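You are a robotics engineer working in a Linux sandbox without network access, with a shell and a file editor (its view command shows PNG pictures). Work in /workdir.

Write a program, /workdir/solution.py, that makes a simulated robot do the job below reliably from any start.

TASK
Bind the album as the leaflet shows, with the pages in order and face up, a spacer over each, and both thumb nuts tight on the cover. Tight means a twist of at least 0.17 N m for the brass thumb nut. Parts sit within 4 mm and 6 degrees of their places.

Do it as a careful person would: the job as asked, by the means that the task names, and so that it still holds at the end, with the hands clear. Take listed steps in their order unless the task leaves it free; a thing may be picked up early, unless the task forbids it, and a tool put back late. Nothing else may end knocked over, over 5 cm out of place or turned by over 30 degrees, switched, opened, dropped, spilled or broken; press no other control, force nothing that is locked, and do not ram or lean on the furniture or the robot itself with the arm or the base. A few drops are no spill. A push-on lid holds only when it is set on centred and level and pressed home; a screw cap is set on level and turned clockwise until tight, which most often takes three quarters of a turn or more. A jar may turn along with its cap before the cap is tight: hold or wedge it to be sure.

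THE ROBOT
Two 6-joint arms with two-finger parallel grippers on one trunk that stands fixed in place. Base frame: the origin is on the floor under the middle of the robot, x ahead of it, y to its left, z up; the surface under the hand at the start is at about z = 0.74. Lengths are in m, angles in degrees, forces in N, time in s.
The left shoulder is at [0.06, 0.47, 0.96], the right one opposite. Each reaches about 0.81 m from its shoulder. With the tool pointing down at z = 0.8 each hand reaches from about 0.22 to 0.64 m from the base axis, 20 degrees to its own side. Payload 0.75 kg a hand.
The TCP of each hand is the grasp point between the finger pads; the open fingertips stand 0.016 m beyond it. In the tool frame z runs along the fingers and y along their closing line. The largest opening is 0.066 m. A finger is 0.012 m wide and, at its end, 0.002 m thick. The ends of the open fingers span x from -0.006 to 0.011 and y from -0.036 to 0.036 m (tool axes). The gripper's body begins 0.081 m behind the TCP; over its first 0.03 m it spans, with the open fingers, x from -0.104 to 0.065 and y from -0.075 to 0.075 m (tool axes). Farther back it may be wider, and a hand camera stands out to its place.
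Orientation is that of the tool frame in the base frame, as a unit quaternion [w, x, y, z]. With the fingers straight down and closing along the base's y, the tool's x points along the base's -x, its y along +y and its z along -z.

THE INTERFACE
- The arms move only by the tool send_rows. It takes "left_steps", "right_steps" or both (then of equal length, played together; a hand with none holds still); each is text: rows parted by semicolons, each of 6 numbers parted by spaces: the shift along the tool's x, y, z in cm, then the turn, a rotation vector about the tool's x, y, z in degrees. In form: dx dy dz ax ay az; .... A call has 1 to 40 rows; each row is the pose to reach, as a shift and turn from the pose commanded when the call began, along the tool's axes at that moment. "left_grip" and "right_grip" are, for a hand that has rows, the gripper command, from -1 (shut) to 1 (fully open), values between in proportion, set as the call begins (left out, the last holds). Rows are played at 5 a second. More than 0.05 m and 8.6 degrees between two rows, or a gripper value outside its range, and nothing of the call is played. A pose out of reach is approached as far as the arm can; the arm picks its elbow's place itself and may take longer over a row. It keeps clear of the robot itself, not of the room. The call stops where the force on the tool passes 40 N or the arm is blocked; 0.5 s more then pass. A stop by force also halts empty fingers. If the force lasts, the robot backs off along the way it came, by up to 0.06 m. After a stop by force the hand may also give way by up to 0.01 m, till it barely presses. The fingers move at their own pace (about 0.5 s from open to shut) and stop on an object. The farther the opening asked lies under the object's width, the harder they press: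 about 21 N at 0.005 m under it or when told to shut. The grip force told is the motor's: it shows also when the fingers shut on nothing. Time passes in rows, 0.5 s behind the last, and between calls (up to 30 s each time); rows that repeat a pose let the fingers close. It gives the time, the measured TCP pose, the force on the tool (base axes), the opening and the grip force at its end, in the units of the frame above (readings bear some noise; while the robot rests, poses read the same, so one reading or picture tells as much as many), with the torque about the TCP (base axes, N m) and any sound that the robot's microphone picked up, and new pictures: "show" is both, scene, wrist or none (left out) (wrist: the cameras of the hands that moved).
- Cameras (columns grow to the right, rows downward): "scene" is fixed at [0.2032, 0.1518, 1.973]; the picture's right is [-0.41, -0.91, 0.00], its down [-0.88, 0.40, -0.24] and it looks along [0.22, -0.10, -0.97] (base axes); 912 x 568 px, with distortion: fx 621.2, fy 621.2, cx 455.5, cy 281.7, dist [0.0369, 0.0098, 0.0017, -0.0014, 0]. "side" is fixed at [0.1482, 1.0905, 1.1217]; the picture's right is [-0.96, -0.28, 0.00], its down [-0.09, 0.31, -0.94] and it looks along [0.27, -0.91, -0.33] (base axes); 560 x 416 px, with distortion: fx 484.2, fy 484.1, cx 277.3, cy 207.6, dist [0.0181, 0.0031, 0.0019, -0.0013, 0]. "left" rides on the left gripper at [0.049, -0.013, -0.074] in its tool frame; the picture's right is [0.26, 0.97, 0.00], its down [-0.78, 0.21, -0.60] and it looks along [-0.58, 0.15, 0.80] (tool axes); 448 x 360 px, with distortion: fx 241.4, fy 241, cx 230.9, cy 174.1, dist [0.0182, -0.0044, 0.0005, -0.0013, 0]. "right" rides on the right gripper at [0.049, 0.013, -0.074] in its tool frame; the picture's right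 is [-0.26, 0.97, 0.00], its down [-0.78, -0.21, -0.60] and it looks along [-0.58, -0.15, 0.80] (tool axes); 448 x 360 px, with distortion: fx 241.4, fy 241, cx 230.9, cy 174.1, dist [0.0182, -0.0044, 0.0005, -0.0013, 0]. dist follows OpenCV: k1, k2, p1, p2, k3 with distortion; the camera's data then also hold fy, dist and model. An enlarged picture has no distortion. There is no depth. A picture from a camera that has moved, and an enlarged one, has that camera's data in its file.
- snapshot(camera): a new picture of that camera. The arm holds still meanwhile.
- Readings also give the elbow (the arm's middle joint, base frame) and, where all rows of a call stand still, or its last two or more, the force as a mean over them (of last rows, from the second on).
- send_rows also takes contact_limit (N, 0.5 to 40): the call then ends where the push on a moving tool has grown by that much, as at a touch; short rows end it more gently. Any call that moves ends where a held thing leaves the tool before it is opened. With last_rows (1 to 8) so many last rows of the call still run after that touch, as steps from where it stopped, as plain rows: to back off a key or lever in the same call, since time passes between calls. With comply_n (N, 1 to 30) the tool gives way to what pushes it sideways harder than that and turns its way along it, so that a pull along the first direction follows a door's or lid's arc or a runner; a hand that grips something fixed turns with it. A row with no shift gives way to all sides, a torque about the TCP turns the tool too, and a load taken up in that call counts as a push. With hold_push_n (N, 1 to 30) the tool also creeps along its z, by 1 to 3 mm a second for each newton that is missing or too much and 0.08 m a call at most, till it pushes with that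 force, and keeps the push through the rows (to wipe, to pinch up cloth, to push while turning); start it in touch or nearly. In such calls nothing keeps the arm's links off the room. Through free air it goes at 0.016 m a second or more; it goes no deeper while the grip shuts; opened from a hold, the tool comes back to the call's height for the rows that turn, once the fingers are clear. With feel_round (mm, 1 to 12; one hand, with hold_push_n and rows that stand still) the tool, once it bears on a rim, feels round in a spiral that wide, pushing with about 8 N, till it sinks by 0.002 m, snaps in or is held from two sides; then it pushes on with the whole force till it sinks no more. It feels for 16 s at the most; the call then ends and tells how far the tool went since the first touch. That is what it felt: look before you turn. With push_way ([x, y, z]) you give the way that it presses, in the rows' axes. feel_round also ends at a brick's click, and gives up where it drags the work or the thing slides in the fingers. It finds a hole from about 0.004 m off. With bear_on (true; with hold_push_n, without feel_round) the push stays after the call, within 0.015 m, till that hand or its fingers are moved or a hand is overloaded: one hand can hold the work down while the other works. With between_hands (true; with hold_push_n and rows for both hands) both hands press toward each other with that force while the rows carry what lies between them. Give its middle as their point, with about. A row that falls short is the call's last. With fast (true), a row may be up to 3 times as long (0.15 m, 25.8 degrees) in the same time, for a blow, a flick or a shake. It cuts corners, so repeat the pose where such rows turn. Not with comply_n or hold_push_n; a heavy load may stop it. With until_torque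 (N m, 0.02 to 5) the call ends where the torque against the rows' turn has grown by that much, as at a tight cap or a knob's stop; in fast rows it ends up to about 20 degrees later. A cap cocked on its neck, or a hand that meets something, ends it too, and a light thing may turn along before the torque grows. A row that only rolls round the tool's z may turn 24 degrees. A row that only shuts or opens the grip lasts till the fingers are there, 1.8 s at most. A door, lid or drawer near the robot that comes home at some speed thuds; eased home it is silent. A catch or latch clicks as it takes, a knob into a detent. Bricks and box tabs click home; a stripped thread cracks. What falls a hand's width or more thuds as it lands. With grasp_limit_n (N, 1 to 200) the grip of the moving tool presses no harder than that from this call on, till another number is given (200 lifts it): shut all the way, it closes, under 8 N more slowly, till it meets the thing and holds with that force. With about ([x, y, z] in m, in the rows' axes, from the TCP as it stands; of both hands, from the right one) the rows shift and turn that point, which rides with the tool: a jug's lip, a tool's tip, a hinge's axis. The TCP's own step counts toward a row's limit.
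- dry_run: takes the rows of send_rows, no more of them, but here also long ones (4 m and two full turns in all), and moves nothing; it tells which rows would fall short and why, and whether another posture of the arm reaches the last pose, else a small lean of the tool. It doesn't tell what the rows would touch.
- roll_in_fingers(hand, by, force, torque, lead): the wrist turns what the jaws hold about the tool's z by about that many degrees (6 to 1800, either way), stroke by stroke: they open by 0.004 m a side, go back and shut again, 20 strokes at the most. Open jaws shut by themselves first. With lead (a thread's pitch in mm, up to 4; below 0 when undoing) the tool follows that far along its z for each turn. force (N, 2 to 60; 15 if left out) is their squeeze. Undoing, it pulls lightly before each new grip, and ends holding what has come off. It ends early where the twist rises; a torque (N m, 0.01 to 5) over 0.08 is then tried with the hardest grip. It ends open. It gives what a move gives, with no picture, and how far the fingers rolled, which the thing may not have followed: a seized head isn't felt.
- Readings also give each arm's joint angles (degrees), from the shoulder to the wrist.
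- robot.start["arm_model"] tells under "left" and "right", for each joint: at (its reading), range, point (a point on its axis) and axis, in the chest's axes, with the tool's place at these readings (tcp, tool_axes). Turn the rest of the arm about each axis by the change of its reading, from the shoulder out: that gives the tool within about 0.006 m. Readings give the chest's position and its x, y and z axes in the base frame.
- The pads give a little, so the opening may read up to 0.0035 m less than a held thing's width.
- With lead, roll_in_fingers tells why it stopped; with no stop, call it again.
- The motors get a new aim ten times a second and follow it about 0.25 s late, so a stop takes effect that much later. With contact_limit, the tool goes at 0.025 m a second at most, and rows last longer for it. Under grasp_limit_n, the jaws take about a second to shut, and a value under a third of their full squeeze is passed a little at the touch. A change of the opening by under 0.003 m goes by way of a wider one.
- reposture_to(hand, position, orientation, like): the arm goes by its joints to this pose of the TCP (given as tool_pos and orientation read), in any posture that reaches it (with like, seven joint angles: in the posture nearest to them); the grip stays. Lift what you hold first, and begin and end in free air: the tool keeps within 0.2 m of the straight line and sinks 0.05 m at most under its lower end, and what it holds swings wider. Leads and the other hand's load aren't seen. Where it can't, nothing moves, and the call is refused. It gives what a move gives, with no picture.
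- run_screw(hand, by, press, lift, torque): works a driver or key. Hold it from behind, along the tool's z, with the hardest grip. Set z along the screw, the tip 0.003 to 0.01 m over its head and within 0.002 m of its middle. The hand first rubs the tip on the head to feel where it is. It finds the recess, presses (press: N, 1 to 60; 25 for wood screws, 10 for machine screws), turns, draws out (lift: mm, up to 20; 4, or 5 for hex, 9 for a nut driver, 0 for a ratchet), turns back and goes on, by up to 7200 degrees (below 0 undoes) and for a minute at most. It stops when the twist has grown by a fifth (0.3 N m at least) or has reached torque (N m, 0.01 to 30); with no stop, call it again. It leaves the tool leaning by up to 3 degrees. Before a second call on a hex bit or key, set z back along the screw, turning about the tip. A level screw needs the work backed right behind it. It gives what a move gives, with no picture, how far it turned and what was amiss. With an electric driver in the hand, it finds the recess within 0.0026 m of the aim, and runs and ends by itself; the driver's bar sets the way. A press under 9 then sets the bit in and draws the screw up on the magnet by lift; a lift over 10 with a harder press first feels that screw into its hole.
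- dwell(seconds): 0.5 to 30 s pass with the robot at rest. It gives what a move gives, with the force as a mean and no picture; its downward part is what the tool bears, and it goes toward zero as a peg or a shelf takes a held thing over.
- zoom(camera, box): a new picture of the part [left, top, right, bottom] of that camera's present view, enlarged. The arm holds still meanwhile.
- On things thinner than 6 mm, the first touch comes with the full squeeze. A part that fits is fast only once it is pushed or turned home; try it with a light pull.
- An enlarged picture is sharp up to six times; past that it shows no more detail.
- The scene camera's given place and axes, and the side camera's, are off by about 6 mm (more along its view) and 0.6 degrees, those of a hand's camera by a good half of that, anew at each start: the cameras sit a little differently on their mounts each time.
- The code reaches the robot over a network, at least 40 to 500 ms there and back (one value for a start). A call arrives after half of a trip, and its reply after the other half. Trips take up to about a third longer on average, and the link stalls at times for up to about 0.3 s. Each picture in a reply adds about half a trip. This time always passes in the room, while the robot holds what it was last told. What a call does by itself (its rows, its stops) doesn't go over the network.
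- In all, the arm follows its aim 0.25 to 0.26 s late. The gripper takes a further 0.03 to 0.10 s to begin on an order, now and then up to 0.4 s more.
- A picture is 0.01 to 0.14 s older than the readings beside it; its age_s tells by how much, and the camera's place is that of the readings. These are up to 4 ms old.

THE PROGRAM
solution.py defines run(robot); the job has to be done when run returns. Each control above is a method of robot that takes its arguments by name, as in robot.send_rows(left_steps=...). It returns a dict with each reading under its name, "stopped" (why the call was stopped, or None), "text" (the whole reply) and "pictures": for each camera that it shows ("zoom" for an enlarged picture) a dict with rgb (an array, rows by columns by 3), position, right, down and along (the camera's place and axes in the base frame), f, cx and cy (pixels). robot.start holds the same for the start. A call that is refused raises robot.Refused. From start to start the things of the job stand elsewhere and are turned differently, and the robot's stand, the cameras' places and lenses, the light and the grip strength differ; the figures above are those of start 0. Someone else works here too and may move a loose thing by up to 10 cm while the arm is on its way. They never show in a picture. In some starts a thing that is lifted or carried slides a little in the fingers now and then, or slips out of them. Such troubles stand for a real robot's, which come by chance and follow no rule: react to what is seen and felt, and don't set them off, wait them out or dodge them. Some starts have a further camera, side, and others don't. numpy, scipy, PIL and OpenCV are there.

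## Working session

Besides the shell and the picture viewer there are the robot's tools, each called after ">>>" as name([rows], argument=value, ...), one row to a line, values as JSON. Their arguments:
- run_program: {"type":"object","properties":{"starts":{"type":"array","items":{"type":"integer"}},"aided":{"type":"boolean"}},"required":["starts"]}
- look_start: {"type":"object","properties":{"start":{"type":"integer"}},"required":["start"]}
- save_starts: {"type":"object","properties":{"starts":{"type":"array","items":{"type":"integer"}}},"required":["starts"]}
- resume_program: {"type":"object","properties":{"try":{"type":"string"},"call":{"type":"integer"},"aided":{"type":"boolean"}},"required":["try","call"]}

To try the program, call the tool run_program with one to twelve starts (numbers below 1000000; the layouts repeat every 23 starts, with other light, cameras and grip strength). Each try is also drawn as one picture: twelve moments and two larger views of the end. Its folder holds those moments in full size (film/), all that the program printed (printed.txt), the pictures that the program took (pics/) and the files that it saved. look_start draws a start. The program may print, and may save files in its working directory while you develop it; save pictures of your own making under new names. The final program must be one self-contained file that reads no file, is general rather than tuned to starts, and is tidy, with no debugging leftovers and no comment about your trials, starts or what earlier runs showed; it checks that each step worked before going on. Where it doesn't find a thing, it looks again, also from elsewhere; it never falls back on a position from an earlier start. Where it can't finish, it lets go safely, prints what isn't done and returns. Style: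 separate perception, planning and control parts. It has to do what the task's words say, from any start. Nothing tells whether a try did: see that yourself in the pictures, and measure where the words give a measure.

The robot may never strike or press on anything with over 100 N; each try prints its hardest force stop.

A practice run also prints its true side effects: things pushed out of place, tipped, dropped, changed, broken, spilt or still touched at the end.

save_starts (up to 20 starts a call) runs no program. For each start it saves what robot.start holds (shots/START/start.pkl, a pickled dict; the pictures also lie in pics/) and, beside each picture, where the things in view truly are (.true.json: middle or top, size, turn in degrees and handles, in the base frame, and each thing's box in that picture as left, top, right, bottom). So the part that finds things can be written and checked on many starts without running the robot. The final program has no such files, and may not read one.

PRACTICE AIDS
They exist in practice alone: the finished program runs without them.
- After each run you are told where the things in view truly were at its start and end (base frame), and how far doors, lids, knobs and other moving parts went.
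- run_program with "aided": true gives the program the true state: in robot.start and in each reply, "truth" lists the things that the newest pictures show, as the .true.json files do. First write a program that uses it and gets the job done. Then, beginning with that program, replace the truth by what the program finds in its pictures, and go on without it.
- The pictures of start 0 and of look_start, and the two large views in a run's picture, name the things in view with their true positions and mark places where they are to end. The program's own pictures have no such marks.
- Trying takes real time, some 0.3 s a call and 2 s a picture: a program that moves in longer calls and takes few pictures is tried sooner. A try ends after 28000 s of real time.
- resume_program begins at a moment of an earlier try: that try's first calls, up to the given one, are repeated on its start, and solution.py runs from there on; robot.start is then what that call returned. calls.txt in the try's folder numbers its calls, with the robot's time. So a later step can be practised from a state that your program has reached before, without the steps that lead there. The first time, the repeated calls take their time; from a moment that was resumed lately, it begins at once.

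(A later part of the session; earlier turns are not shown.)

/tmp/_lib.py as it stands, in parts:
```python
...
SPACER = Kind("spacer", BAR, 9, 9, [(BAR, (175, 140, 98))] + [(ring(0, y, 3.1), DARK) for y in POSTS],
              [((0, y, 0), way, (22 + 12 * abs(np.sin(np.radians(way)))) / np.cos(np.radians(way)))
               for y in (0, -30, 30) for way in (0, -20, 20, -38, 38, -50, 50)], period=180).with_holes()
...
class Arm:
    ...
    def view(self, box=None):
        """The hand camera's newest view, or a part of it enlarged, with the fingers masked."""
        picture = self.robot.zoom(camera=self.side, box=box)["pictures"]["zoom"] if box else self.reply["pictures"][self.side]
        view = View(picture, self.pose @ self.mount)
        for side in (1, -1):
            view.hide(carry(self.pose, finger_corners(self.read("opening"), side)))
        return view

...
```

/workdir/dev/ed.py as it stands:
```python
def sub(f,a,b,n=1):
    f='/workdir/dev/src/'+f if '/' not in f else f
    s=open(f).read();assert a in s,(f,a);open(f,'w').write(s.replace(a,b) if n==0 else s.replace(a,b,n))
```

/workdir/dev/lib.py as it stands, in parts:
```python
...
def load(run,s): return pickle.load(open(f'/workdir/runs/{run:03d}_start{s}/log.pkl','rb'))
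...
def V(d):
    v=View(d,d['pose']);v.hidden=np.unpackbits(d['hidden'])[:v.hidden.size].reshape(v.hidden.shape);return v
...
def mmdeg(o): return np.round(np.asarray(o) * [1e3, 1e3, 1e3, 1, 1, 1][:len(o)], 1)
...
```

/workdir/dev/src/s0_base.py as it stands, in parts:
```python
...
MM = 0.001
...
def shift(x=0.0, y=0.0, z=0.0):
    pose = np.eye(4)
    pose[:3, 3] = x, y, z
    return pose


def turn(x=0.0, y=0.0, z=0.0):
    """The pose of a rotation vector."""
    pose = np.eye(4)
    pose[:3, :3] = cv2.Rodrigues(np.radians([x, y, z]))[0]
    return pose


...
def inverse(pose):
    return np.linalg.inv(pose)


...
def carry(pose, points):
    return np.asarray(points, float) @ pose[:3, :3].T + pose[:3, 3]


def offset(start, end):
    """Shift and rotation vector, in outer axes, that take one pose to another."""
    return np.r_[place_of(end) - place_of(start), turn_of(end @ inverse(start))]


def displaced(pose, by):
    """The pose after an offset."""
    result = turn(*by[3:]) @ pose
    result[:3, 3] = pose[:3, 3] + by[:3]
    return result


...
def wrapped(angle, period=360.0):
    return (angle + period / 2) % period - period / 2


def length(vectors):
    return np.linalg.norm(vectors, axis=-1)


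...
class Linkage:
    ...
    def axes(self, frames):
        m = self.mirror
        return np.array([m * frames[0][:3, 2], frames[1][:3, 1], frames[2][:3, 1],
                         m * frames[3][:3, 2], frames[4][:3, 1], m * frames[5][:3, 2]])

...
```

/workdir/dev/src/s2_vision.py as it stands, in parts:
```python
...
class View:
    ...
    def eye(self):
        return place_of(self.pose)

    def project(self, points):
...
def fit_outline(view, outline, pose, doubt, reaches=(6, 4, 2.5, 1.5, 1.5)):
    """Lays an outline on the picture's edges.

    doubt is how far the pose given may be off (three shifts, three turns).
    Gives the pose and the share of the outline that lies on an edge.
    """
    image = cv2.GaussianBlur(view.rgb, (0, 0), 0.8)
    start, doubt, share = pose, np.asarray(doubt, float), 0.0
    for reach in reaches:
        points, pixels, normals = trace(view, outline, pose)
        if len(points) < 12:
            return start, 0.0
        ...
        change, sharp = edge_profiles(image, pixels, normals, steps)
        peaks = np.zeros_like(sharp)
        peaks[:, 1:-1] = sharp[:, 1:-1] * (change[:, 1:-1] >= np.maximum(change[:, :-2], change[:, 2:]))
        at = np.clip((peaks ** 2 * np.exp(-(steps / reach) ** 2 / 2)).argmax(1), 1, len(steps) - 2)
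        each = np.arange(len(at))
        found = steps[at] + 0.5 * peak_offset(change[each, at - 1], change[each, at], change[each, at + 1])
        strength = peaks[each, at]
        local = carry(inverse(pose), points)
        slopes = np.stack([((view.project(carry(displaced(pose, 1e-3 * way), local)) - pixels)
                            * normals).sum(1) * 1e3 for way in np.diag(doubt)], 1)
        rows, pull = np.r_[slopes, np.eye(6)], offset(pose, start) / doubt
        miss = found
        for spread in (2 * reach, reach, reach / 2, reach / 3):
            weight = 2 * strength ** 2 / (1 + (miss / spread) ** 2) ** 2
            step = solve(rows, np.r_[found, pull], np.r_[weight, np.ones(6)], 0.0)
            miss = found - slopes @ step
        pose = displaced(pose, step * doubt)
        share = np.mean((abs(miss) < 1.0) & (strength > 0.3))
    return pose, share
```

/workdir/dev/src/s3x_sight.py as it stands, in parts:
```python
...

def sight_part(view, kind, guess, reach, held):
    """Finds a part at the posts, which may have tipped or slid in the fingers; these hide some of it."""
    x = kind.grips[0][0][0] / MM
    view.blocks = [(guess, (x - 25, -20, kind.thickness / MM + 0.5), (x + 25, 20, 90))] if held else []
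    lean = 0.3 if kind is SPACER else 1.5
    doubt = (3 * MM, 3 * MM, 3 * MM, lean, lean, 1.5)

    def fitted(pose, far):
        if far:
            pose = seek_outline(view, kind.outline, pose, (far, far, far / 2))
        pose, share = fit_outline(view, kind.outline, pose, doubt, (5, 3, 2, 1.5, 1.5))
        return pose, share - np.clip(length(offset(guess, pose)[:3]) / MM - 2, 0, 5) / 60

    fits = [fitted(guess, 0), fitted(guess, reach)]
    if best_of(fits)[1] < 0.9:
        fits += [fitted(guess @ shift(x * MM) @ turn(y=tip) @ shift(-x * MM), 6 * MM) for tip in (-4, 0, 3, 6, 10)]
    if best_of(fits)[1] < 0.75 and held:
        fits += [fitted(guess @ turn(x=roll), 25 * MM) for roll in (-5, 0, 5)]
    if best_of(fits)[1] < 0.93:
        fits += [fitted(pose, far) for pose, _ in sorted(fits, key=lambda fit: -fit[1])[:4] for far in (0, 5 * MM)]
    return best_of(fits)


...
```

```bash
cd /workdir/dev; cat g6.py; python g6.py 043 2>&1 | tail -50
```

```text
# plunge outcomes
import re,glob,sys,collections,numpy as np
C=collections.Counter();bad=[]
for f in sorted(sum((glob.glob(f'../runs/{int(r):03d}_*/say.txt') for r in sys.argv[1:]),[])):
    seq=[];prev=None;stage=0
    for l in open(f):
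        if ' settle ' in l: stage=1;continue
        m=re.match(r'\[(\d+)\] sight (.*) share (\S+) \S+ rel \[(.*?)\]',l)
        if not m or not stage: continue
        k='spacer' if 'spacer' in m[2] else 'cover' if 'cover' in m[2] else 'page';r=np.array(m[4].split(),float)
        if stage==1:
            ok=r[2]+32*abs(np.radians(r[3]))<70.9;C[k,1,ok]+=1;stage=2 if ok else 0;prev=r
        else:
            ok=r[2]+32*abs(np.radians(r[3]))<64.4;C[k,2,ok]+=1;stage=0
            if not ok: bad.append((f[8:-8],m[1],k,prev.tolist(),r.tolist()))
for k in sorted(C): print(k,C[k])
for b in bad: print(*b)
('cover', 1, np.True_) 8
('cover', 2, np.True_) 8
('page', 1, np.False_) 4
('page', 1, np.True_) 68
('page', 2, np.False_) 21
('page', 2, np.True_) 47
('spacer', 1, np.False_) 16
('spacer', 1, np.True_) 65
('spacer', 2, np.False_) 18
('spacer', 2, np.True_) 47
043_start41 189 spacer [0.1, -0.8, 66.4, -0.2, -0.1, -0.2] [0.1, -0.8, 66.2, -0.2, -0.0, -0.2]
043_start41 199 spacer [-1.3, 0.0, 68.5, -0.1, -0.2, -0.0] [-0.6, -0.5, 65.1, 0.4, 0.0, -1.4]
043_start41 334 page [-0.4, -0.9, 67.8, 0.3, 0.1, 0.4] [-1.3, -0.7, 66.7, -0.4, 1.9, 0.0]
043_start41 374 spacer [-0.5, 0.1, 68.9, 0.5, 0.1, 0.2] [-1.0, -0.6, 65.2, -0.3, 0.2, 2.2]
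043_start46 99 page [-0.7, 0.1, 67.7, -0.1, -0.0, -0.0] [-0.8, 0.1, 66.0, 0.0, 1.2, 0.0]
043_start46 258 page [-0.9, -0.2, 67.6, 0.2, -0.2, -0.2] [-1.2, -0.2, 65.9, -0.2, 0.6, 0.1]
043_start46 397 page [0.0, -0.8, 67.3, 0.0, 0.0, -0.1] [-0.5, -0.5, 64.4, -0.1, 1.5, 0.1]
043_start46 433 spacer [-0.2, -0.0, 67.7, -0.2, 0.1, -0.1] [-0.5, -0.3, 65.4, -0.2, 0.2, 0.4]
043_start46 444 spacer [0.3, -0.3, 67.2, -0.0, -0.2, -0.6] [-0.1, -0.2, 65.2, -0.3, 0.1, 0.4]
043_start46 477 spacer [-0.2, -0.7, 67.4, 0.0, 0.1, -0.3] [-0.4, -0.7, 65.8, -0.0, 0.2, -0.1]
043_start47 167 spacer [-0.2, 0.9, 68.0, 0.2, -0.3, 0.1] [-0.5, 0.9, 66.0, 0.2, -0.2, 0.2]
043_start47 282 page [-0.9, 0.9, 68.2, -0.0, 0.1, -0.2] [-0.8, 0.9, 66.6, -0.1, 1.7, 0.1]
043_start47 315 spacer [-0.3, 0.8, 68.0, 0.2, -0.0, 0.2] [-0.4, 0.8, 66.5, 0.3, 0.2, -0.1]
043_start48 142 spacer [-0.7, -0.6, 67.1, 0.0, 0.1, 0.1] [-0.8, -0.7, 66.0, -0.2, 0.2, 1.1]
043_start48 154 spacer [-0.7, 0.1, 69.7, -0.2, 0.2, 3.4] [-0.2, -0.3, 64.4, 0.2, 0.3, 3.1]
043_start48 161 spacer [-0.7, 0.7, 69.0, 0.3, 0.1, 0.2] [1.3, 0.1, 63.9, -4.8, 0.4, 2.6]
043_start48 175 spacer [1.1, -0.1, 66.6, 0.1, -0.3, -1.3] [0.4, 0.2, 65.1, 0.0, -0.0, -0.2]
043_start48 189 spacer [0.6, 0.1, 65.9, 0.0, -0.2, -0.8] [-0.0, 1.1, 64.9, 0.3, 0.0, -1.0]
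043_start48 220 spacer [-0.3, -0.5, 69.8, 0.2, 0.2, 0.1] [1.3, 0.2, 64.5, -4.9, 0.3, 3.5]
043_start49 258 page [-0.4, -0.2, 67.7, 0.3, 0.1, 0.2] [-0.3, -0.3, 66.5, 0.6, 1.7, 0.3]
043_start49 266 page [-0.2, -0.1, 67.4, 0.2, 0.2, 0.0] [-0.1, -0.1, 66.6, 0.2, 2.0, -0.1]
043_start50 62 page [-1.1, 0.2, 67.9, -0.1, 0.2, 0.0] [-1.1, 0.3, 66.1, 0.0, 1.1, 0.1]
043_start51 124 page [-0.2, -0.3, 68.0, 0.1, 0.2, 0.2] [-0.1, -0.8, 66.3, 0.1, 1.9, 0.1]
043_start51 131 page [-0.7, -0.5, 68.0, -0.1, 0.1, 0.0] [-1.1, -0.1, 66.6, -0.0, 0.7, -0.1]
043_start51 139 page [-0.6, -0.5, 68.3, -0.3, 0.1, -0.1] [-1.3, 0.1, 66.4, 0.1, 0.6, 0.1]
043_start51 173 spacer [-1.0, 0.2, 67.4, 0.3, -0.3, 0.4] [-1.1, -0.1, 66.1, 0.2, 0.0, 0.1]
043_start51 229 page [0.0, -0.7, 67.6, -0.2, -0.1, -0.2] [-0.9, -0.8, 66.3, 0.3, 1.5, 0.2]
043_start51 238 page [-0.6, -0.9, 67.3, 0.1, 0.0, 0.3] [-0.9, -0.6, 66.2, 0.1, 1.1, 0.2]
043_start51 250 page [-1.0, -0.2, 67.4, -0.1, -0.1, 0.0] [-1.2, 0.0, 66.2, 0.0, 1.2, 0.0]
043_start51 350 page [-0.8, 0.5, 68.1, -0.1, 0.0, -0.3] [-1.3, 0.7, 66.6, -0.1, 1.5, -0.1]
043_start52 131 page [-1.1, 0.2, 67.2, -0.1, 0.0, -0.3] [-1.3, 0.3, 65.5, -1.9, 1.3, -0.0]
043_start52 215 page [-0.1, 0.9, 67.7, 0.1, -0.2, -0.1] [-1.0, 0.9, 66.5, -0.2, 0.7, -0.1]
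043_start52 228 page [-0.3, 0.6, 68.5, 0.1, -0.1, 0.3] [-0.6, 0.9, 66.3, -0.1, 0.8, 0.1]
043_start52 239 page [-1.1, 0.3, 68.0, 0.0, -0.4, 0.2] [-1.1, -0.1, 65.7, 1.0, 0.3, 0.4]
043_start52 312 page [0.1, -0.5, 68.0, 0.4, 0.1, 0.3] [-0.6, -0.9, 66.6, 0.2, 2.1, -0.0]
043_start52 402 page [-0.2, 0.5, 67.9, -0.3, -0.1, -0.5] [-0.5, 1.0, 66.5, -0.1, 1.8, -0.1]
043_start57 288 spacer [-1.3, -0.1, 67.4, -0.2, -0.2, -0.2] [-1.3, -0.1, 64.4, -0.4, 0.1, 3.5]
043_start57 469 spacer [-0.4, -0.4, 69.5, 0.3, 0.0, 0.1] [-0.2, -0.8, 66.6, -0.0, 0.2, -0.2]
043_start57 476 spacer [-1.9, 0.1, 70.4, 0.2, -0.1, -0.2] [-1.8, -0.4, 65.8, -0.2, 0.1, 2.9]
```

```bash
cd /workdir; cat dev/src/s0_base.py; cat dev/devlog.py; cat dev/x10.py
```

```text
"""Binds a post album with two arms.

The right arm threads every part on the posts while the left arm's camera
watches from the side. Both arms carry parts to where the right arm can work.
Poses are 4x4 matrices. A hand's pose is that of the point between its
fingertips, with the tool's axes. Lengths are in m, angles in degrees.
"""
import collections
import contextlib
import functools
import itertools

import cv2
import numpy as np
from scipy.fft import irfft2, rfft2
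from scipy.ndimage import map_coordinates
from scipy.spatial.transform import Rotation

MM = 0.001
TABLE = 0.74
UP = np.array([0.0, 0.0, 1.0])


class Trouble(Exception):
    """A step did not work."""


# =============================================================================
# Geometry
# =============================================================================

def shift(x=0.0, y=0.0, z=0.0):
    pose = np.eye(4)
    pose[:3, 3] = x, y, z
    return pose


def turn(x=0.0, y=0.0, z=0.0):
    """The pose of a rotation vector."""
    pose = np.eye(4)
    pose[:3, :3] = cv2.Rodrigues(np.radians([x, y, z]))[0]
    return pose


def flat(x, y, yaw, z=TABLE):
    return shift(x, y, z) @ turn(z=yaw)


def inverse(pose):
    return np.linalg.inv(pose)


def place_of(pose):
    return pose[:3, 3].copy()


def yaw_of(pose):
    return np.degrees(np.arctan2(pose[1, 0] - pose[0, 1], pose[0, 0] + pose[1, 1]))


def lean_of(pose):
    return np.degrees(np.arccos(min(1.0, abs(pose[2, 2]))))


def turn_of(pose):
    return Rotation.from_matrix(pose[:3, :3]).as_rotvec(degrees=True)


def carry(pose, points):
    return np.asarray(points, float) @ pose[:3, :3].T + pose[:3, 3]


def offset(start, end):
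    """Shift and rotation vector, in outer axes, that take one pose to another."""
    return np.r_[place_of(end) - place_of(start), turn_of(end @ inverse(start))]


def displaced(pose, by):
    """The pose after an offset."""
    result = turn(*by[3:]) @ pose
    result[:3, 3] = pose[:3, 3] + by[:3]
    return result


def raised(pose, height):
    return shift(z=height) @ pose


def wrapped(angle, period=360.0):
    return (angle + period / 2) % period - period / 2


def length(vectors):
    return np.linalg.norm(vectors, axis=-1)


def unit(vectors):
    return vectors / np.maximum(length(vectors), 1e-12)[..., None]


def sides_of(points):
    """Outward normals and offsets of the sides of the convex hull round points in a plane."""
    hull = cv2.convexHull(points.astype(np.float32))[:, 0].astype(float)
    sides = unit(np.roll(hull, -1, 0) - hull)
    normals = np.c_[sides[:, 1], -sides[:, 0]]
    return normals, (hull * normals).sum(1)


def distance_to(polygon, points):
    """About how far points lie outside a convex polygon; below 0 inside."""
    normals, offsets = sides_of(polygon)
    return (points[..., :2] @ normals.T - offsets).max(-1)


DOWN = turn(y=180)


# =============================================================================
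# The arms' build
# =============================================================================

TIP = shift(0.0026, 0.0, 0.016)


def rolled(hand, angle):
    """A hand's pose after a turn of its last joint."""
    return hand @ inverse(TIP) @ turn(z=angle) @ TIP


class Linkage:
    """Kinematics, sag and friction of one arm."""

    UPPER, CRANK, FORE, HAND = 0.3, 0.06, 0.3, 0.2
    LOWEST = np.array([-110.0, -60.0, 26.0, -75.0, 12.0, -173.0])
    HIGHEST = np.array([110.0, 73.0, 150.0, 75.0, 123.0, 173.0])

    def __init__(self, side):
        self.mirror = -1 if side == "left" else 1
        self.shoulder = np.array([0.06, -0.47 * self.mirror, 0.96])

    def frames(self, q):
        """The frame at each joint, and the hand's."""
        m = self.mirror
        links = (shift(*self.shoulder) @ turn(z=m * q[0]), turn(y=q[1]),
                 shift(self.CRANK, 0, self.UPPER) @ turn(y=q[2]),
                 shift(z=self.FORE) @ turn(z=m * q[3]), turn(y=q[4]), turn(z=m * q[5]),
                 shift(z=self.HAND) @ TIP)
        return list(itertools.accumulate(links, np.matmul))

    def hand(self, q):
        return self.frames(q)[-1]

    def joints(self, hand):
        """Joint angles for one hand pose or many; too far, the elbow comes out straight."""
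        wrist = hand[..., :3, :] @ np.r_[-place_of(TIP) - self.HAND * UP, 1] - self.shoulder
        x, y, z = np.moveaxis(wrist, -1, 0)
        upper, crank = np.hypot(self.CRANK, self.UPPER), np.arctan2(self.CRANK, self.UPPER)
        bend = np.arccos(np.clip((length(wrist) ** 2 - upper ** 2 - self.FORE ** 2) / (2 * upper * self.FORE), -1, 1))
        slope = np.arctan2(np.hypot(x, y), z) + np.arctan2(upper * np.sin(bend), self.FORE + upper * np.cos(bend))
        swing = np.arctan2(y, x)
        across = np.stack([-np.sin(swing), np.cos(swing), 0 * x], -1)
        along = np.stack([np.cos(swing) * np.sin(slope), np.sin(swing) * np.sin(slope), np.cos(slope)], -1)
        rest = np.stack([np.cross(across, along), across, along], -2) @ hand[..., :3, :3]
        m = self.mirror
        return np.degrees(np.stack([m * swing, slope - bend - crank, bend + crank,
                                    m * np.arctan2(rest[..., 1, 2], rest[..., 0, 2]),
                                    np.arccos(np.clip(rest[..., 2, 2], -1, 1)),
                                    m * np.arctan2(rest[..., 2, 1], -rest[..., 2, 0])], -1))

    def slack(self, q):
        """Degrees to the nearest limit of a joint; below 0 the posture is out of reach."""
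        return np.minimum(q - self.LOWEST, self.HIGHEST - q).min(-1)

    def swing(self, start, end, step=0.033):
        """Hand poses, ends included, that swing about the shoulder and keep the wrist within its range."""
        centre = self.shoulder * [1, 1, 0]
        ends = []
        for pose in (start, end):
            x, y, z = place_of(pose) - centre
            ends.append(np.r_[self.joints(pose), np.hypot(x, y), np.arctan2(y, x), z])
        rows = int(length(place_of(end) - place_of(start)) / step) + 1
        while True:
            poses = [start]
            for between in np.linspace(*ends, rows + 1)[1:-1]:
                pose = self.hand(between[:6])
                radius, bearing, z = between[6:]
                pose[:3, 3] = centre + [radius * np.cos(bearing), radius * np.sin(bearing), z]
                poses.append(pose)
            poses.append(end)
            changes = np.array([offset(a, b) for a, b in zip(poses, poses[1:])])
            excess = max(length(changes[:, :3]).max() / step, length(changes[:, 3:]).max() / 7.3)
            if excess <= 1:
                return poses
            rows = int(rows * excess) + 1

    def axes(self, frames):
        m = self.mirror
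        return np.array([m * frames[0][:3, 2], frames[1][:3, 1], frames[2][:3, 1],
                         m * frames[3][:3, 2], frames[4][:3, 1], m * frames[5][:3, 2]])

    def play(self, q):
        """Least and most that each joint comes to rest beyond its aim."""
        frames = self.frames(q)
        shoulder, _, elbow, wrist, _, _, hand = (place_of(frame) for frame in frames)
        fore = (wrist - elbow) + 0.5 * (hand - wrist)
        weights = [0 * UP, elbow - shoulder + 0.6 * fore, fore] + 2 * [hand - wrist] + [0 * UP]
        load = (self.axes(frames) * np.cross(weights, -UP)).sum(1)
        sag = load * [0, 3.3, 1.6, 3.3, 3.0, 0]
        friction = [0.27, 0.2, 0.3, 0.15, 0.12, 0.29] + abs(load) * [0, 1.45, 0.6, 0.5, 0.5, 0]
        return sag - friction, sag + friction

    def lead_for(self, q, force):
        """How far the joints' aims must lead for an upright hand to press straight down with a force in N."""
        frames = self.frames(q)
        levers = [place_of(frames[-1]) - place_of(frame) for frame in frames[:6]]
        return (self.axes(frames) * np.cross(levers, -force * UP)).sum(1) * [0, 0.29, 0.27, 0, 0, 0]


import pickle, traceback, time
LOG = []
TEXT = []
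def note(tag, **kw):
    for k, v in list(kw.items()):
        if isinstance(v, View):
            kw[k] = dict(rgb=v.rgb.astype(np.uint8), f=v.focal[0], fy=v.focal[1], cx=v.centre[0], cy=v.centre[1], dist=v.dist, pose=v.pose.copy(), hidden=np.packbits(v.hidden))
    LOG.append((tag, kw))
def say(*a):
    TEXT.append('[%d] ' % CALLS[0] + ' '.join(str(x) for x in a))
def mmdeg(o):
    return np.round(np.asarray(o) * [1e3, 1e3, 1e3, 1, 1, 1][:len(o)], 1)
CALLS = [0]
class Counted:
    def __init__(self, robot): self._r = robot; self.start = robot.start; self.Refused = robot.Refused
    def __getattr__(self, name):
        f = getattr(self._r, name)
        def call(**kw):
            r = f(**kw); CALLS[0] += 1
            LOG.append(('call', dict(name=name, kw=kw, reply={k: v for k, v in r.items() if k not in ('pictures',)})))
            return r
        return call
def save_log():
    pickle.dump(LOG, open('log.pkl', 'wb'))
    open('say.txt', 'w').write('\n'.join(TEXT) + '\n')
np.set_printoptions(suppress=True, linewidth=200)
import io, sys as _sys
def _freeze(o):
    if isinstance(o, Kind): return ('Kind', o.name)
    if isinstance(o, Counted): return ('robot',)
    if isinstance(o, type) and globals().get(o.__name__) is o: return ('class', o.__name__)
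def checkpoint(tag, state):
    f = io.BytesIO(); p = pickle.Pickler(f); p.persistent_id = _freeze; p.dump(state)
    STATES[CALLS[0]] = f.getvalue(); say('CHECKPOINT', tag)
STATES = {}
def restore(folder, call, robot):
    def thaw(i):
        return robot if i[0] == 'robot' else globals()[i[1]] if i[0] == 'class' else {k.name: k for k in KIT}[i[1]]
    u = pickle.Unpickler(io.BytesIO(pickle.load(open(f'/workdir/runs/{folder}/states.pkl', 'rb'))[call])); u.persistent_load = thaw
    CALLS[0] = call
    return u.load()
_save = save_log
def save_log():
    _save(); pickle.dump(STATES, open('states.pkl', 'wb'))


def run(robot):
    robot = Counted(robot); t0 = time.time()
    try:
        bench, steps = restore('035_start0', 341, robot)
        bench.count = 11
        undone = work(bench, steps)
        print("Not done: " + ", ".join(undone) if undone else "The album is bound.")
    except Exception:
        say(traceback.format_exc()); print(traceback.format_exc()[-600:])
    say('real', time.time() - t0)
    save_log()
```

```bash
cd /workdir; grep -n "fit_outline(" dev/src/*.py | cut -c1-190; grep -n "LYING\s*=\|PROPPED\s*=\|UNSURE\s*=" dev/src/*.py; cat dev/src/s3_find.py; cat dev/g7.py; cat dev/lib.py
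```

```text
dev/src/s2_vision.py:211:def fit_outline(view, outline, pose, doubt, reaches=(6, 4, 2.5, 1.5, 1.5)):
dev/src/s3_find.py:179:            thing.pose = fit_outline(view, thing.kind.outline, thing.pose, LYING, (2, 1.5, 1))[0]
dev/src/s3_find.py:200:    fingers, share = fit_outline(view, outline, shift(*shifts[contrast.argmax()]), [3 * MM] * 3 + [0.15] * 3)
dev/src/s3x_sight.py:19:        pose, share = fit_outline(view, kind.outline, match.pose, LYING if view.levelled else UNSURE, (4, 2.5, 1.5, 1.5))
dev/src/s3x_sight.py:50:            pose, share = fit_outline(view, kind.outline, pose, LYING if kind is NUT else PROPPED, reaches)
dev/src/s3x_sight.py:81:    pose, share = fit_outline(view, whole, stack_at(pose), (2 * MM, 2 * MM, lean * 3 * MM, lean, lean, 2), (4, 2.5, 1.5))
dev/src/s3x_sight.py:82:    pose, _ = fit_outline(view, core, stack_at(pose), [0.3 * MM] * 3 + [0.05, 0.05, 0.2], (2, 1.5, 1.5))
dev/src/s3x_sight.py:97:        pose, share = fit_outline(view, kind.outline, pose, doubt, (5, 3, 2, 1.5, 1.5))
dev/src/s3x_sight.py:118:    return best_of(fit_outline(view, COVER.outline, pose, doubt, (4, 2.5, 1.5, 1.5)) for pose in poses)
dev/src/s3x_sight.py:124:    return fit_outline(view, end, foot, (MM, MM, 0.01 * MM, 0.01, 0.01, 0.01), (4, 2.5, 1.5, 1.5))
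dev/src/s3x_sight.py:130:    return fit_outline(view, NUT.outline, pose, (3 * MM, 3 * MM, rise / 2, 0.05, 0.05, 0.01), (4, 2.5, 1.5, 1.5))
dev/src/s3x_sight.py:136:    rim, bore = (fit_outline(view, Outline().loop(edge, 12, 1.0), nut, doubt, (3, 2, 1.5))[0] for edge in (DISC, BORE))
dev/src/s6_job.py:72:        pose = fit_outline(view, kind.outline, match.pose, LYING, (2, 1.5, 1))[0]
dev/src/s3_find.py:185:LYING = (4 * MM, 4 * MM, 0.3 * MM, 0.2, 0.2, 4.0)
dev/src/s3_find.py:186:UNSURE = (4 * MM, 4 * MM, 3 * MM, 2.0, 2.0, 4.0)
dev/src/s3_find.py:187:PROPPED = (8 * MM, 8 * MM, 8 * MM, 6.0, 6.0, 5.0)


# =============================================================================
# Perception: finding parts
# =============================================================================

class Thing:
    """A part and where it lies."""

    def __init__(self, kind, pose, score=1.0):
        self.kind, self.pose, self.score = kind, pose, score
        self.top = kind.thickness
        self.held = self.fallen = False

    @property
    def middle(self):
        return carry(self.pose, self.kind.middle)

    @property
    def footprint(self):
        return carry(self.pose, np.c_[self.kind.body, 0 * self.kind.body[:, 0]])[:, :2]


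def features(rgb):
    """Brightness and two colour differences, on a log scale that is 0 for the mat."""
    r, g, b = np.moveaxis(np.log((np.asarray(rgb, np.float32) + 20) / (np.float32(MAT) + 20)), -1, 0)
    return np.stack([(r + g + b) / 3, 1.6 * (r - g), 1.1 * (b - g)])


def template(kind, paint, yaw, pitch):
    """A part from above with a rim of mat, and the mask of both."""
    half = int((kind.radius + 8 * MM) / pitch) + 1
    fine = 3
    size = (2 * half + 1) * fine
    image, mask = np.full((size, size, 3), MAT, np.uint8), np.zeros((size, size), np.uint8)
    axes = turn(z=yaw)[:2, :2]

    def corners(polygon):
        return [np.round(((polygon - kind.middle[:2]) @ axes.T / pitch * fine + size // 2) * 8).astype(np.int32)]

    for polygon, colour in paint:
        cv2.fillPoly(image, corners(polygon * MM), colour, cv2.LINE_AA, 3)
    cv2.fillPoly(mask, corners(kind.body), 255, shift=3)
    cv2.polylines(mask, corners(kind.body), True, 255, int(14 * MM / pitch * fine), shift=3)
    image, mask = (cv2.resize(a, None, fx=1 / fine, fy=1 / fine, interpolation=cv2.INTER_AREA) for a in (image, mask))
    return features(cv2.GaussianBlur(image, (0, 0), 0.5)), mask.astype(np.float32) / 255


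def colour_matcher(picture, seen, shape):
    """Rates templates by how their colours, with mat all round, go with a picture's."""
    spectra = rfft2(np.r_[picture, [(picture ** 2).sum(0), seen]].astype(np.float32), shape)

    def rate(model, mask):
        own = rfft2(np.r_[model * mask, [(model ** 2).sum(0) * mask, mask]], shape).conj()
        sums = irfft2(np.r_[spectra * own[4], own[:4] * spectra[4], [(spectra[:3] * own[:3]).sum(0)]], shape)
        area = np.maximum(sums[4], 1.0)
        spread = np.maximum(sums[3] - (sums[:3] ** 2).sum(0) / area, 0) + 0.01 * area
        own_spread = np.maximum(sums[8] - (sums[5:8] ** 2).sum(0) / area, 0) + 0.01 * area
        match = (sums[9] - (sums[:3] * sums[5:8]).sum(0) / area) / np.sqrt(spread * own_spread)
        match -= 0.12 * length(np.moveaxis(sums[:3] - sums[5:8], 0, -1) * [0.5, 1, 1]) / area
        return match * np.minimum(1, area / mask.sum() / 0.6)

    return rate


def edge_field(picture):
    """The doubled direction of the edge at each pixel, as two planes, with a length of 1 where it is distinct."""
    down, across = np.gradient(picture, axis=(1, 2))
    field = ((across + 1j * down) ** 2).sum(0)
    return np.stack([field.real, field.imag]) / (abs(field) + 0.004)


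def edge_matcher(picture, seen, shape):
    """Rates templates by their edges and mean colour, whatever lies round them."""
    inner = cv2.erode(seen.astype(np.float32), np.ones((3, 3)))
    spectra = rfft2(np.r_[edge_field(picture), picture, [inner]].astype(np.float32) * inner, shape)

    def rate(model, mask):
        field = edge_field(model)
        edges = np.hypot(*field)
        body = (mask > 0.5) * (abs(model).max(0) > 0.2) * (1 - edges)
        own = rfft2(np.r_[field, model * body, [body, edges]].astype(np.float32), shape).conj()
        sums = irfft2(np.r_[spectra[2:5] * own[5] - own[2:5] * spectra[5], own[5:] * spectra[5],
                            [(spectra[:2] * own[:2]).sum(0)]], shape)
        colour = length(np.moveaxis(sums[:3], 0, -1) * [0.5, 1, 1]) / np.maximum(sums[3], 1.0)
        return sums[5] / np.maximum(sums[4], 0.6 * edges.sum()) - 0.5 * colour

    return rate


def search(view, kind, centre, half, yaws=None, count=1, z=TABLE, matcher=colour_matcher):
    """The best matches of a kind whose middle lies in a box round a centre, best first."""
    pitch = min(4 * MM, kind.radius / 8, np.ptp(kind.body, axis=0).min() / 8)
    if yaws is None:
        yaws = np.arange(0, max(kind.period, 1), 7.5)
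    border = int((kind.radius + 8 * MM) / pitch) + 1
    image, seen, corner = view.from_above(centre, np.asarray(half) + border * pitch, pitch, z + kind.thickness)
    rows, columns = (n - 2 * border for n in seen.shape)
    rate = matcher(features(image) * seen, seen, [cv2.getOptimalDFTSize(n) for n in seen.shape])
    best, best_yaw = np.full((rows, columns), -1.0), np.zeros((rows, columns))
    for yaw, paint in itertools.product(yaws, kind.paints):
        match = rate(*template(kind, paint, yaw, pitch))[:rows, :columns]
        best_yaw[match > best] = yaw
        best = np.maximum(best, match)
    found = []
    for _ in range(count):
        row, column = np.unravel_index(best.argmax(), best.shape)
        middle = corner + pitch * (np.array([column, row]) + border)
        found.append(Thing(kind, flat(*middle, best_yaw[row, column], z) @ shift(*-kind.middle), best[row, column]))
        body = (found[-1].footprint - corner) / pitch - border
        cv2.fillPoly(best, [np.round(body).astype(np.int32)], -1.0)
    return found


def overlap(first, second):
    """The share of the smaller of two footprints that the other covers."""
    hulls = [cv2.convexHull(thing.footprint.astype(np.float32) / MM) for thing in (first, second)]
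    return cv2.intersectConvexConvex(*hulls)[0] / min(map(cv2.contourArea, hulls))


class Table:
    """The mat's extent and the leaflet's stand, from a picture of the whole table."""

    PITCH, DEPTH, WIDTH = 4 * MM, 0.66, 1.26

    def __init__(self, view):
        image, seen, corner = view.from_above((0.55, 0.0), (0.45, 0.85), self.PITCH, TABLE)
        look = features(image)
        xs, ys = (corner[i] + self.PITCH * np.arange(seen.shape[1 - i]) for i in (0, 1))
        inner = np.outer(abs(ys) < 0.45, abs(xs - 0.52) < 0.18) & seen
        dim = inner & (look[0] < np.percentile(look[0][inner], 60))
        look -= np.median(look[:, dim], axis=1)[:, None, None]
        grey = seen & (np.hypot(look[1], look[2]) < 0.25)
        mat = grey & (look[0] < 0.6)

        def rim(band, axis):
            return (mat & band).sum(axis) < 0.1 * (seen & band).sum(axis) - 0.5

        self.near = xs[rim((abs(ys) < 0.45)[:, None], 0) & (xs < 0.45)].max(initial=0.19)
        sides = rim((xs > self.near + 0.02) & (xs < self.near + self.DEPTH - 0.02), 1)
        right, left = ys[sides & (ys < -0.35)].max(initial=-1), ys[sides & (ys > 0.35)].min(initial=1)
        middle = np.mean([y for y, found in ((right + self.WIDTH / 2, right > -1), (left - self.WIDTH / 2, left < 1))
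                          if found] or [0])
        self.right, self.left = max(right, middle - self.WIDTH / 2), min(left, middle + self.WIDTH / 2)
        far_half = np.outer((ys > self.right + 0.02) & (ys < self.left - 0.02),
                            (xs > self.near + 0.25) & (xs < self.near + self.DEPTH - 0.03))
        white = (far_half & grey & (look[0] > 0.7)).astype(np.uint8)
        blob = max(cv2.findContours(white, cv2.RETR_EXTERNAL, cv2.CHAIN_APPROX_SIMPLE)[0], key=cv2.contourArea)
        filled = cv2.drawContours(0 * white, [blob], 0, 1, cv2.FILLED)
        sheet = cv2.findNonZero(cv2.morphologyEx(filled, cv2.MORPH_OPEN, np.ones((3, 3))))
        self.leaflet = cv2.convexHull(sheet)[:, 0] * self.PITCH + corner

    def holds(self, points, margin=0.0):
        x, y = points[..., 0], points[..., 1]
        return ((x > self.near + margin) & (x < self.near + self.DEPTH - margin)
                & (y > self.right + margin) & (y < self.left - margin))


def shows_holes(view, thing):
    """Whether a thing is darker at both holes than beside them."""
    spots = np.array([[[0, y + along, 0] for along in (0, -8, 8)] for y in POSTS]) * MM + thing.top * UP
    nudges = np.array([[x, y, 0] for x in range(-2, 3) for y in range(-6, 7)])[:, None, None] * MM
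    level = sample(np.log(view.rgb.mean(2) + 20), view.project(carry(thing.pose, spots + nudges)))
    return (level[..., 1:].min(2) - level[..., 0]).min(1).max() > 0.17


def survey(view, table, wanted, known, ghosts=(), region=None):
    """Looks for parts all over the table or in a region, except where known things or proven ghosts lie."""
    centre, half = region or ((table.near + 0.29, (table.left + table.right) / 2), (0.31, table.WIDTH / 2))
    candidates = [thing for kind in dict.fromkeys(wanted)
                  for thing in search(view, kind, centre, half, count=KIT.count(kind) * 3 + 1)]
    wanted, found = list(wanted), []
    for thing in sorted(candidates, key=lambda thing: -thing.score - 2 * thing.kind.radius):
        if (thing.kind in wanted and thing.score > 0.5 and distance_to(table.leaflet, thing.middle) > 0
                and table.holds(thing.middle, -0.015 if thing.kind in (NUT, SPACER) else 0.005)
                and (thing.kind is not SPACER or shows_holes(view, thing))
                and all(overlap(thing, other) < 0.5 for other in found + known)
                and sum(ghost.kind is thing.kind and overlap(thing, ghost) > 0.6 for ghost in ghosts) < 2):
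            thing.pose = fit_outline(view, thing.kind.outline, thing.pose, LYING, (2, 1.5, 1))[0]
            wanted.remove(thing.kind)
            found.append(thing)
    return found


LYING = (4 * MM, 4 * MM, 0.3 * MM, 0.2, 0.2, 4.0)
UNSURE = (4 * MM, 4 * MM, 3 * MM, 2.0, 2.0, 4.0)
PROPPED = (8 * MM, 8 * MM, 8 * MM, 6.0, 6.0, 5.0)


def camera_mount(view, opening):
    """Where a hand's camera truly sits, from a view, in the hand's frame, of its fingers."""
    outline = finger_outline(opening)
    _, pixels, normals = trace(view, outline, np.eye(4))
    dark = cv2.GaussianBlur(np.minimum(view.rgb.max(2), 110), (0, 0), 2)
    points = outline.rows[:, :3]
    steps = np.arange(-12, 12.1, 0.75) * MM
    shifts = np.array(list(itertools.product(steps, steps, steps[::4])))
    pixels = view.project(points + shifts[:, None])
    contrast = abs(sample(dark, pixels + 3 * normals) - sample(dark, pixels - 3 * normals)).sum(1)
    fingers, share = fit_outline(view, outline, shift(*shifts[contrast.argmax()]), [3 * MM] * 3 + [0.15] * 3)
    return inverse(fingers) @ view.pose, share
"""g7.py run start first last: truth of the held part at each picture"""
from lib import *
import sys
run,s,a,b=map(int,sys.argv[1:5]);n=0
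for tag,d in load(run,s):
    if tag=='call':
        n+=1
        if 'right_tool_pos' in d['reply']: r=d['reply']
        if a<=n<=b and d['name']=='zoom':
            T=d['reply']['truth'];p=np.array(r['right_tool_pos'])
            t=max((t for t in T if 'spacer' in t['name'] and length(np.array(t['centre'])-p)<.06),key=lambda t:t['centre'][2],default=None);bk=[t for t in T if 'back' in t['name']]
            print(n,'F',r['right_force'],'op',r['right_opening'],t and (t['centre'],t['yaw'],t.get('tilt')),bk and (bk[0]['centre'],bk[0]['yaw'],bk[0].get('tilt')))
import glob,re,os
_src=''.join(open(f).read() for f in sorted(glob.glob('/workdir/dev/src/s*.py')))
open('/tmp/_lib.py','w').write(_src)
exec(compile(_src,'/tmp/_lib.py','exec'))
import pickle,time
from plot import grid,panel
def load(run,s): return pickle.load(open(f'/workdir/runs/{run:03d}_start{s}/log.pkl','rb'))
def bgr(a): return np.clip(a[...,::-1],0,255).astype(np.uint8).copy()
def overlay(view,outline,pose,scale=2,im=None,col=(0,0,255)):
    if im is None: im=cv2.resize(bgr(view.rgb),None,fx=scale,fy=scale,interpolation=cv2.INTER_CUBIC)
    for u in trace(view,outline,pose)[1]:
        cv2.circle(im,tuple(int(round(((v+.5)*scale-.5)*16)) for v in u),14,col,-1,cv2.LINE_AA,4)
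    return im
def V(d):
    v=View(d,d['pose']);v.hidden=np.unpackbits(d['hidden'])[:v.hidden.size].reshape(v.hidden.shape);return v
KIND={k.name:k for k in KIT}
def say(*a):pass
def note(*a,**k):pass
def mmdeg(o): return np.round(np.asarray(o) * [1e3, 1e3, 1e3, 1, 1, 1][:len(o)], 1)
np.set_printoptions(suppress=True, linewidth=200)
```

```bash
cd /workdir/dev; cp -r src old/src_043; cat > /tmp/e1.py <<'EOF'
import sys; sys.path.insert(0,'/workdir/dev')
from ed import sub
sub('s2_vision.py','''    doubt is how far the pose given may be off (three shifts, three turns).''','''    doubt is how far the pose given may be off (three shifts, three turns, in its own axes).''')
sub('s2_vision.py','''        slopes = np.stack([((view.project(carry(displaced(pose, 1e-3 * way), local)) - pixels)
                            * normals).sum(1) * 1e3 for way in np.diag(doubt)], 1)
        rows, pull = np.r_[slopes, np.eye(6)], offset(pose, start) / doubt''','''        slopes = np.stack([((view.project(carry(nudged(pose, 1e-3 * way), local)) - pixels)
                            * normals).sum(1) * 1e3 for way in np.diag(doubt)], 1)
        rows, pull = np.r_[slopes, np.eye(6)], offset(np.eye(4), inverse(pose) @ start) / doubt''')
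sub('s2_vision.py','''        pose = displaced(pose, step * doubt)''','''        pose = nudged(pose, step * doubt)''')
sub('s0_base.py','''def raised(pose, height):''','''def nudged(pose, by):
    """The pose after a shift and a rotation vector in its own axes."""
    return pose @ shift(*by[:3]) @ turn(*by[3:])


def raised(pose, height):''')
sub('s3x_sight.py','''def sight_part(view, kind, guess, reach, held):
    """Finds a part at the posts, which may have tipped or slid in the fingers; these hide some of it."""
    x = kind.grips[0][0][0] / MM
    view.blocks = [(guess, (x - 25, -20, kind.thickness / MM + 0.5), (x + 25, 20, 90))] if held else []
    lean = 0.3 if kind is SPACER else 1.5
    doubt = (3 * MM, 3 * MM, 3 * MM, lean, lean, 1.5)
''','''def sight_part(view, kind, guess, reach, held, touched):
    """Finds a part at the posts, which may have tipped or slid in the fingers; these hide some of it.

    A spacer's tip looks much like a turn, and is taken for one until the spacer has touched the posts.
    """
    x = kind.grips[0][0][0] / MM
    view.blocks = [(guess, (x - 25, -20, kind.thickness / MM + 0.5), (x + 25, 20, 90))] if held else []
    leans, tips = (1.5, 1.5, 1.5), [shift(x * MM) @ turn(y=tip) @ shift(-x * MM) for tip in (-4, 0, 3, 6, 10)]
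    if kind is SPACER:
        leans, tips = (3, 0.3, 0.3) if touched else (0.3, 0.3, 1.5), [turn(x=tip) for tip in (-12, -6, 0, 6, 12)]
    doubt = (3 * MM, 3 * MM, 3 * MM, *leans)
''')
sub('s3x_sight.py','''        fits += [fitted(guess @ shift(x * MM) @ turn(y=tip) @ shift(-x * MM), 6 * MM) for tip in (-4, 0, 3, 6, 10)]''','''        fits += [fitted(guess @ tip, 6 * MM) for tip in tips]''')
EOF
python /tmp/e1.py
cat > g8.py <<'EOF'
"""g8.py run start first last: refit held spacers with both priors against truth"""
from lib import *
import sys
run,s,a,b=map(int,sys.argv[1:5]);n=0
for tag,d in load(run,s):
    if tag=='call':
        n+=1
        if 'right_tool_pos' in d['reply']: r=d['reply']
        if d['name']=='zoom': T=d['reply'].get('truth')
    if tag=='sight' and a<=n<=b and d['kind']=='spacer' and d['held']:
        p=np.array(r['right_tool_pos'])
        t=max((t for t in T if 'spacer' in t['name'] and length(np.array(t['centre'])-p)<.06),key=lambda t:t['centre'][2],default=None);bk=[t for t in T if 'back' in t['name']]
        out=[]
        for touched in (False,True):
            v=V(d['view']);pose,share=sight_part(v,SPACER,d['before']@d['guess'],4*MM,True,touched)
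            out.append((round(share,2),mmdeg(offset(np.eye(4),inverse(d['before'])@pose)).tolist()))
        print(n,'true tilt',t and t.get('tilt'),'yaw',t and bk and round(wrapped(t['yaw']-bk[0]['yaw'],90),1),*out)
EOF
python g8.py 43 48 130 225; python g8.py 43 41 185 202;python g8.py 43 57 280 300
```

```text
131 true tilt 1 yaw -1.0 (np.float64(0.97), [2.1, 0.0, 77.6, -0.2, -0.4, -0.0]) (np.float64(0.97), [2.1, 0.0, 77.6, -0.1, -0.4, 0.1])
140 true tilt 0 yaw -1.0 (np.float64(0.96), [-0.6, -0.5, 67.0, -0.0, 0.0, 0.0]) (np.float64(0.96), [-0.6, -0.5, 67.0, -0.1, 0.0, 0.0])
142 true tilt 1 yaw -1.0 (np.float64(0.95), [-0.9, -0.6, 66.0, -0.2, 0.2, 1.2]) (np.float64(0.95), [-0.9, -0.6, 66.0, -0.9, 0.2, 0.1])
144 true tilt 1 yaw -2.0 (np.float64(0.95), [0.3, -1.3, 78.8, -0.2, -0.1, 0.0]) (np.float64(0.95), [0.3, -1.3, 78.7, -0.2, -0.1, -0.0])
152 true tilt 3 yaw -2.0 (np.float64(0.9), [-2.1, 0.3, 70.4, -5.3, 0.0, -4.3]) (np.float64(0.95), [-0.9, 0.3, 69.6, -2.5, 0.1, -0.0])
154 true tilt 3 yaw -2.0 (np.float64(0.84), [-1.8, -0.0, 64.3, 0.1, 0.3, 1.0]) (np.float64(0.83), [-1.7, -0.0, 64.3, -0.0, 0.3, 0.9])
156 true tilt 3 yaw -3.0 (np.float64(0.89), [1.0, -0.4, 78.2, -0.3, 0.0, 0.3]) (np.float64(0.88), [0.9, -0.4, 78.3, -0.6, -0.0, -0.1])
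159 true tilt 4 yaw -6.0 (np.float64(0.79), [-0.4, 0.8, 70.3, 0.0, 0.1, 1.5]) (np.float64(0.83), [-0.8, 0.8, 70.5, -1.0, 0.1, 0.0])
161 true tilt 11 yaw -6.0 (np.float64(0.77), [0.6, 0.1, 64.2, -5.7, 0.4, 1.2]) (np.float64(0.77), [0.2, 0.0, 64.5, -6.3, 0.4, 0.2])
163 true tilt 6 yaw -8.0 (np.float64(0.81), [-1.2, -0.0, 81.5, 0.0, 0.1, 1.5]) (np.float64(0.8), [-1.5, -0.1, 81.6, -1.1, 0.1, -0.1])
173 true tilt 6 yaw -11.0 (np.float64(0.76), [2.0, -0.9, 66.3, -0.1, -0.1, -0.8]) (np.float64(0.74), [2.2, -0.9, 66.2, 0.4, -0.1, -0.1])
175 true tilt 6 yaw -10.0 (np.float64(0.72), [-0.2, 0.4, 65.2, 0.0, -0.1, -0.2]) (np.float64(0.71), [-0.3, 0.4, 65.2, -0.1, -0.1, -0.3])
177 true tilt 6 yaw -9.0 (np.float64(0.73), [1.8, -1.3, 78.3, -0.2, -0.2, 0.7]) (np.float64(0.74), [1.7, -1.3, 78.4, -0.7, -0.2, -0.0])
187 true tilt 6 yaw -10.0 (np.float64(0.75), [0.5, 0.2, 66.0, -0.2, -0.1, -1.0]) (np.float64(0.72), [0.7, 0.3, 65.9, 0.2, -0.1, -0.3])
189 true tilt 6 yaw -10.0 (np.float64(0.74), [0.2, 1.1, 64.6, 0.3, 0.0, -0.8]) (np.float64(0.72), [0.2, 1.1, 64.6, 0.4, 0.0, -0.7])
191 true tilt 6 yaw -10.0 (np.float64(0.73), [2.4, 0.0, 77.0, 0.0, -0.4, 0.5]) (np.float64(0.71), [2.2, 0.0, 77.1, -0.4, -0.5, -0.1])
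196 true tilt 6 yaw -10.0 (np.float64(0.74), [-3.3, -0.2, 72.6, 0.1, 0.5, -0.5]) (np.float64(0.73), [-3.2, -0.1, 72.6, 0.4, 0.6, 0.0])
198 true tilt 6 yaw -10.0 (np.float64(0.78), [-1.3, 0.7, 79.9, 0.2, 0.4, 0.1]) (np.float64(0.8), [-1.3, 0.7, 79.9, 0.1, 0.4, -0.1])
202 true tilt 3 yaw -10.0 (np.float64(0.84), [-3.8, 0.1, 72.4, 0.2, 0.3, -4.6]) (np.float64(0.75), [-2.4, 0.2, 71.5, 3.0, 0.2, -0.2])
204 true tilt 3 yaw -5.0 (np.float64(0.78), [-1.8, -0.8, 77.8, -0.1, 0.1, 0.1]) (np.float64(0.78), [-1.8, -0.8, 77.8, -0.1, 0.1, 0.2])
218 true tilt 3 yaw -5.0 (np.float64(0.84), [-0.5, -0.5, 69.9, 0.2, 0.1, 0.0]) (np.float64(0.85), [-0.4, -0.5, 69.9, 0.2, 0.1, 0.2])
220 true tilt 10 yaw -5.0 (np.float64(0.8), [0.6, 0.3, 64.7, -5.7, 0.4, 2.2]) (np.float64(0.83), [-0.2, 0.2, 65.2, -7.0, 0.3, 0.3])
187 true tilt 0 yaw 0.0 (np.float64(0.98), [0.1, -0.8, 66.5, -0.3, -0.1, -0.2]) (np.float64(0.98), [0.1, -0.8, 66.5, -0.3, -0.1, -0.3])
189 true tilt 0 yaw 0.0 (np.float64(0.98), [-0.0, -0.6, 66.2, -0.2, -0.1, -0.2]) (np.float64(0.98), [-0.0, -0.6, 66.2, -0.2, -0.1, -0.1])
191 true tilt 0 yaw 0.0 (np.float64(0.98), [0.2, -0.0, 78.4, -0.0, -0.3, -0.2]) (np.float64(0.98), [0.2, -0.0, 78.4, 0.0, -0.3, -0.1])
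197 true tilt 0 yaw 0.0 (np.float64(0.97), [-1.4, 0.0, 68.3, -0.1, -0.2, 0.0]) (np.float64(0.97), [-1.4, 0.0, 68.3, -0.1, -0.2, -0.1])
199 true tilt 2 yaw 0.0 (np.float64(0.97), [-1.0, -0.2, 65.2, 0.4, 0.0, -1.4]) (np.float64(0.97), [-1.1, -0.2, 65.3, 1.3, 0.0, -0.2])
201 true tilt 1 yaw 1.0 (np.float64(0.98), [1.4, 0.2, 79.5, 0.2, 0.1, -0.2]) (np.float64(0.97), [1.3, 0.2, 79.5, 0.5, 0.1, 0.2])
286 true tilt 1 yaw -1.0 (np.float64(0.98), [-1.2, -0.1, 67.2, -0.3, -0.2, -0.2]) (np.float64(0.98), [-1.2, -0.1, 67.2, -0.2, -0.2, -0.1])
288 true tilt 3 yaw -1.0 (np.float64(0.91), [-2.9, -0.1, 65.4, -5.4, 0.1, -3.6]) (np.float64(0.98), [-1.6, -0.0, 64.5, -2.9, 0.0, -0.0])
290 true tilt 3 yaw -3.0 (np.float64(0.93), [0.1, -0.8, 77.9, -0.3, -0.1, 0.6]) (np.float64(0.93), [0.1, -0.8, 78.0, -0.6, -0.2, 0.1])
296 true tilt 0 yaw -4.0 (np.float64(1.0), [-0.8, 0.5, 72.9, 0.3, -0.0, -4.2]) (np.float64(0.93), [-0.1, 0.6, 72.4, 2.9, -0.1, -0.3])
298 true tilt 1 yaw 0.0 (np.float64(0.87), [1.6, -1.3, 78.1, -0.3, -0.3, 0.0]) (np.float64(0.86), [1.6, -1.3, 78.1, -0.3, -0.3, 0.1])
```

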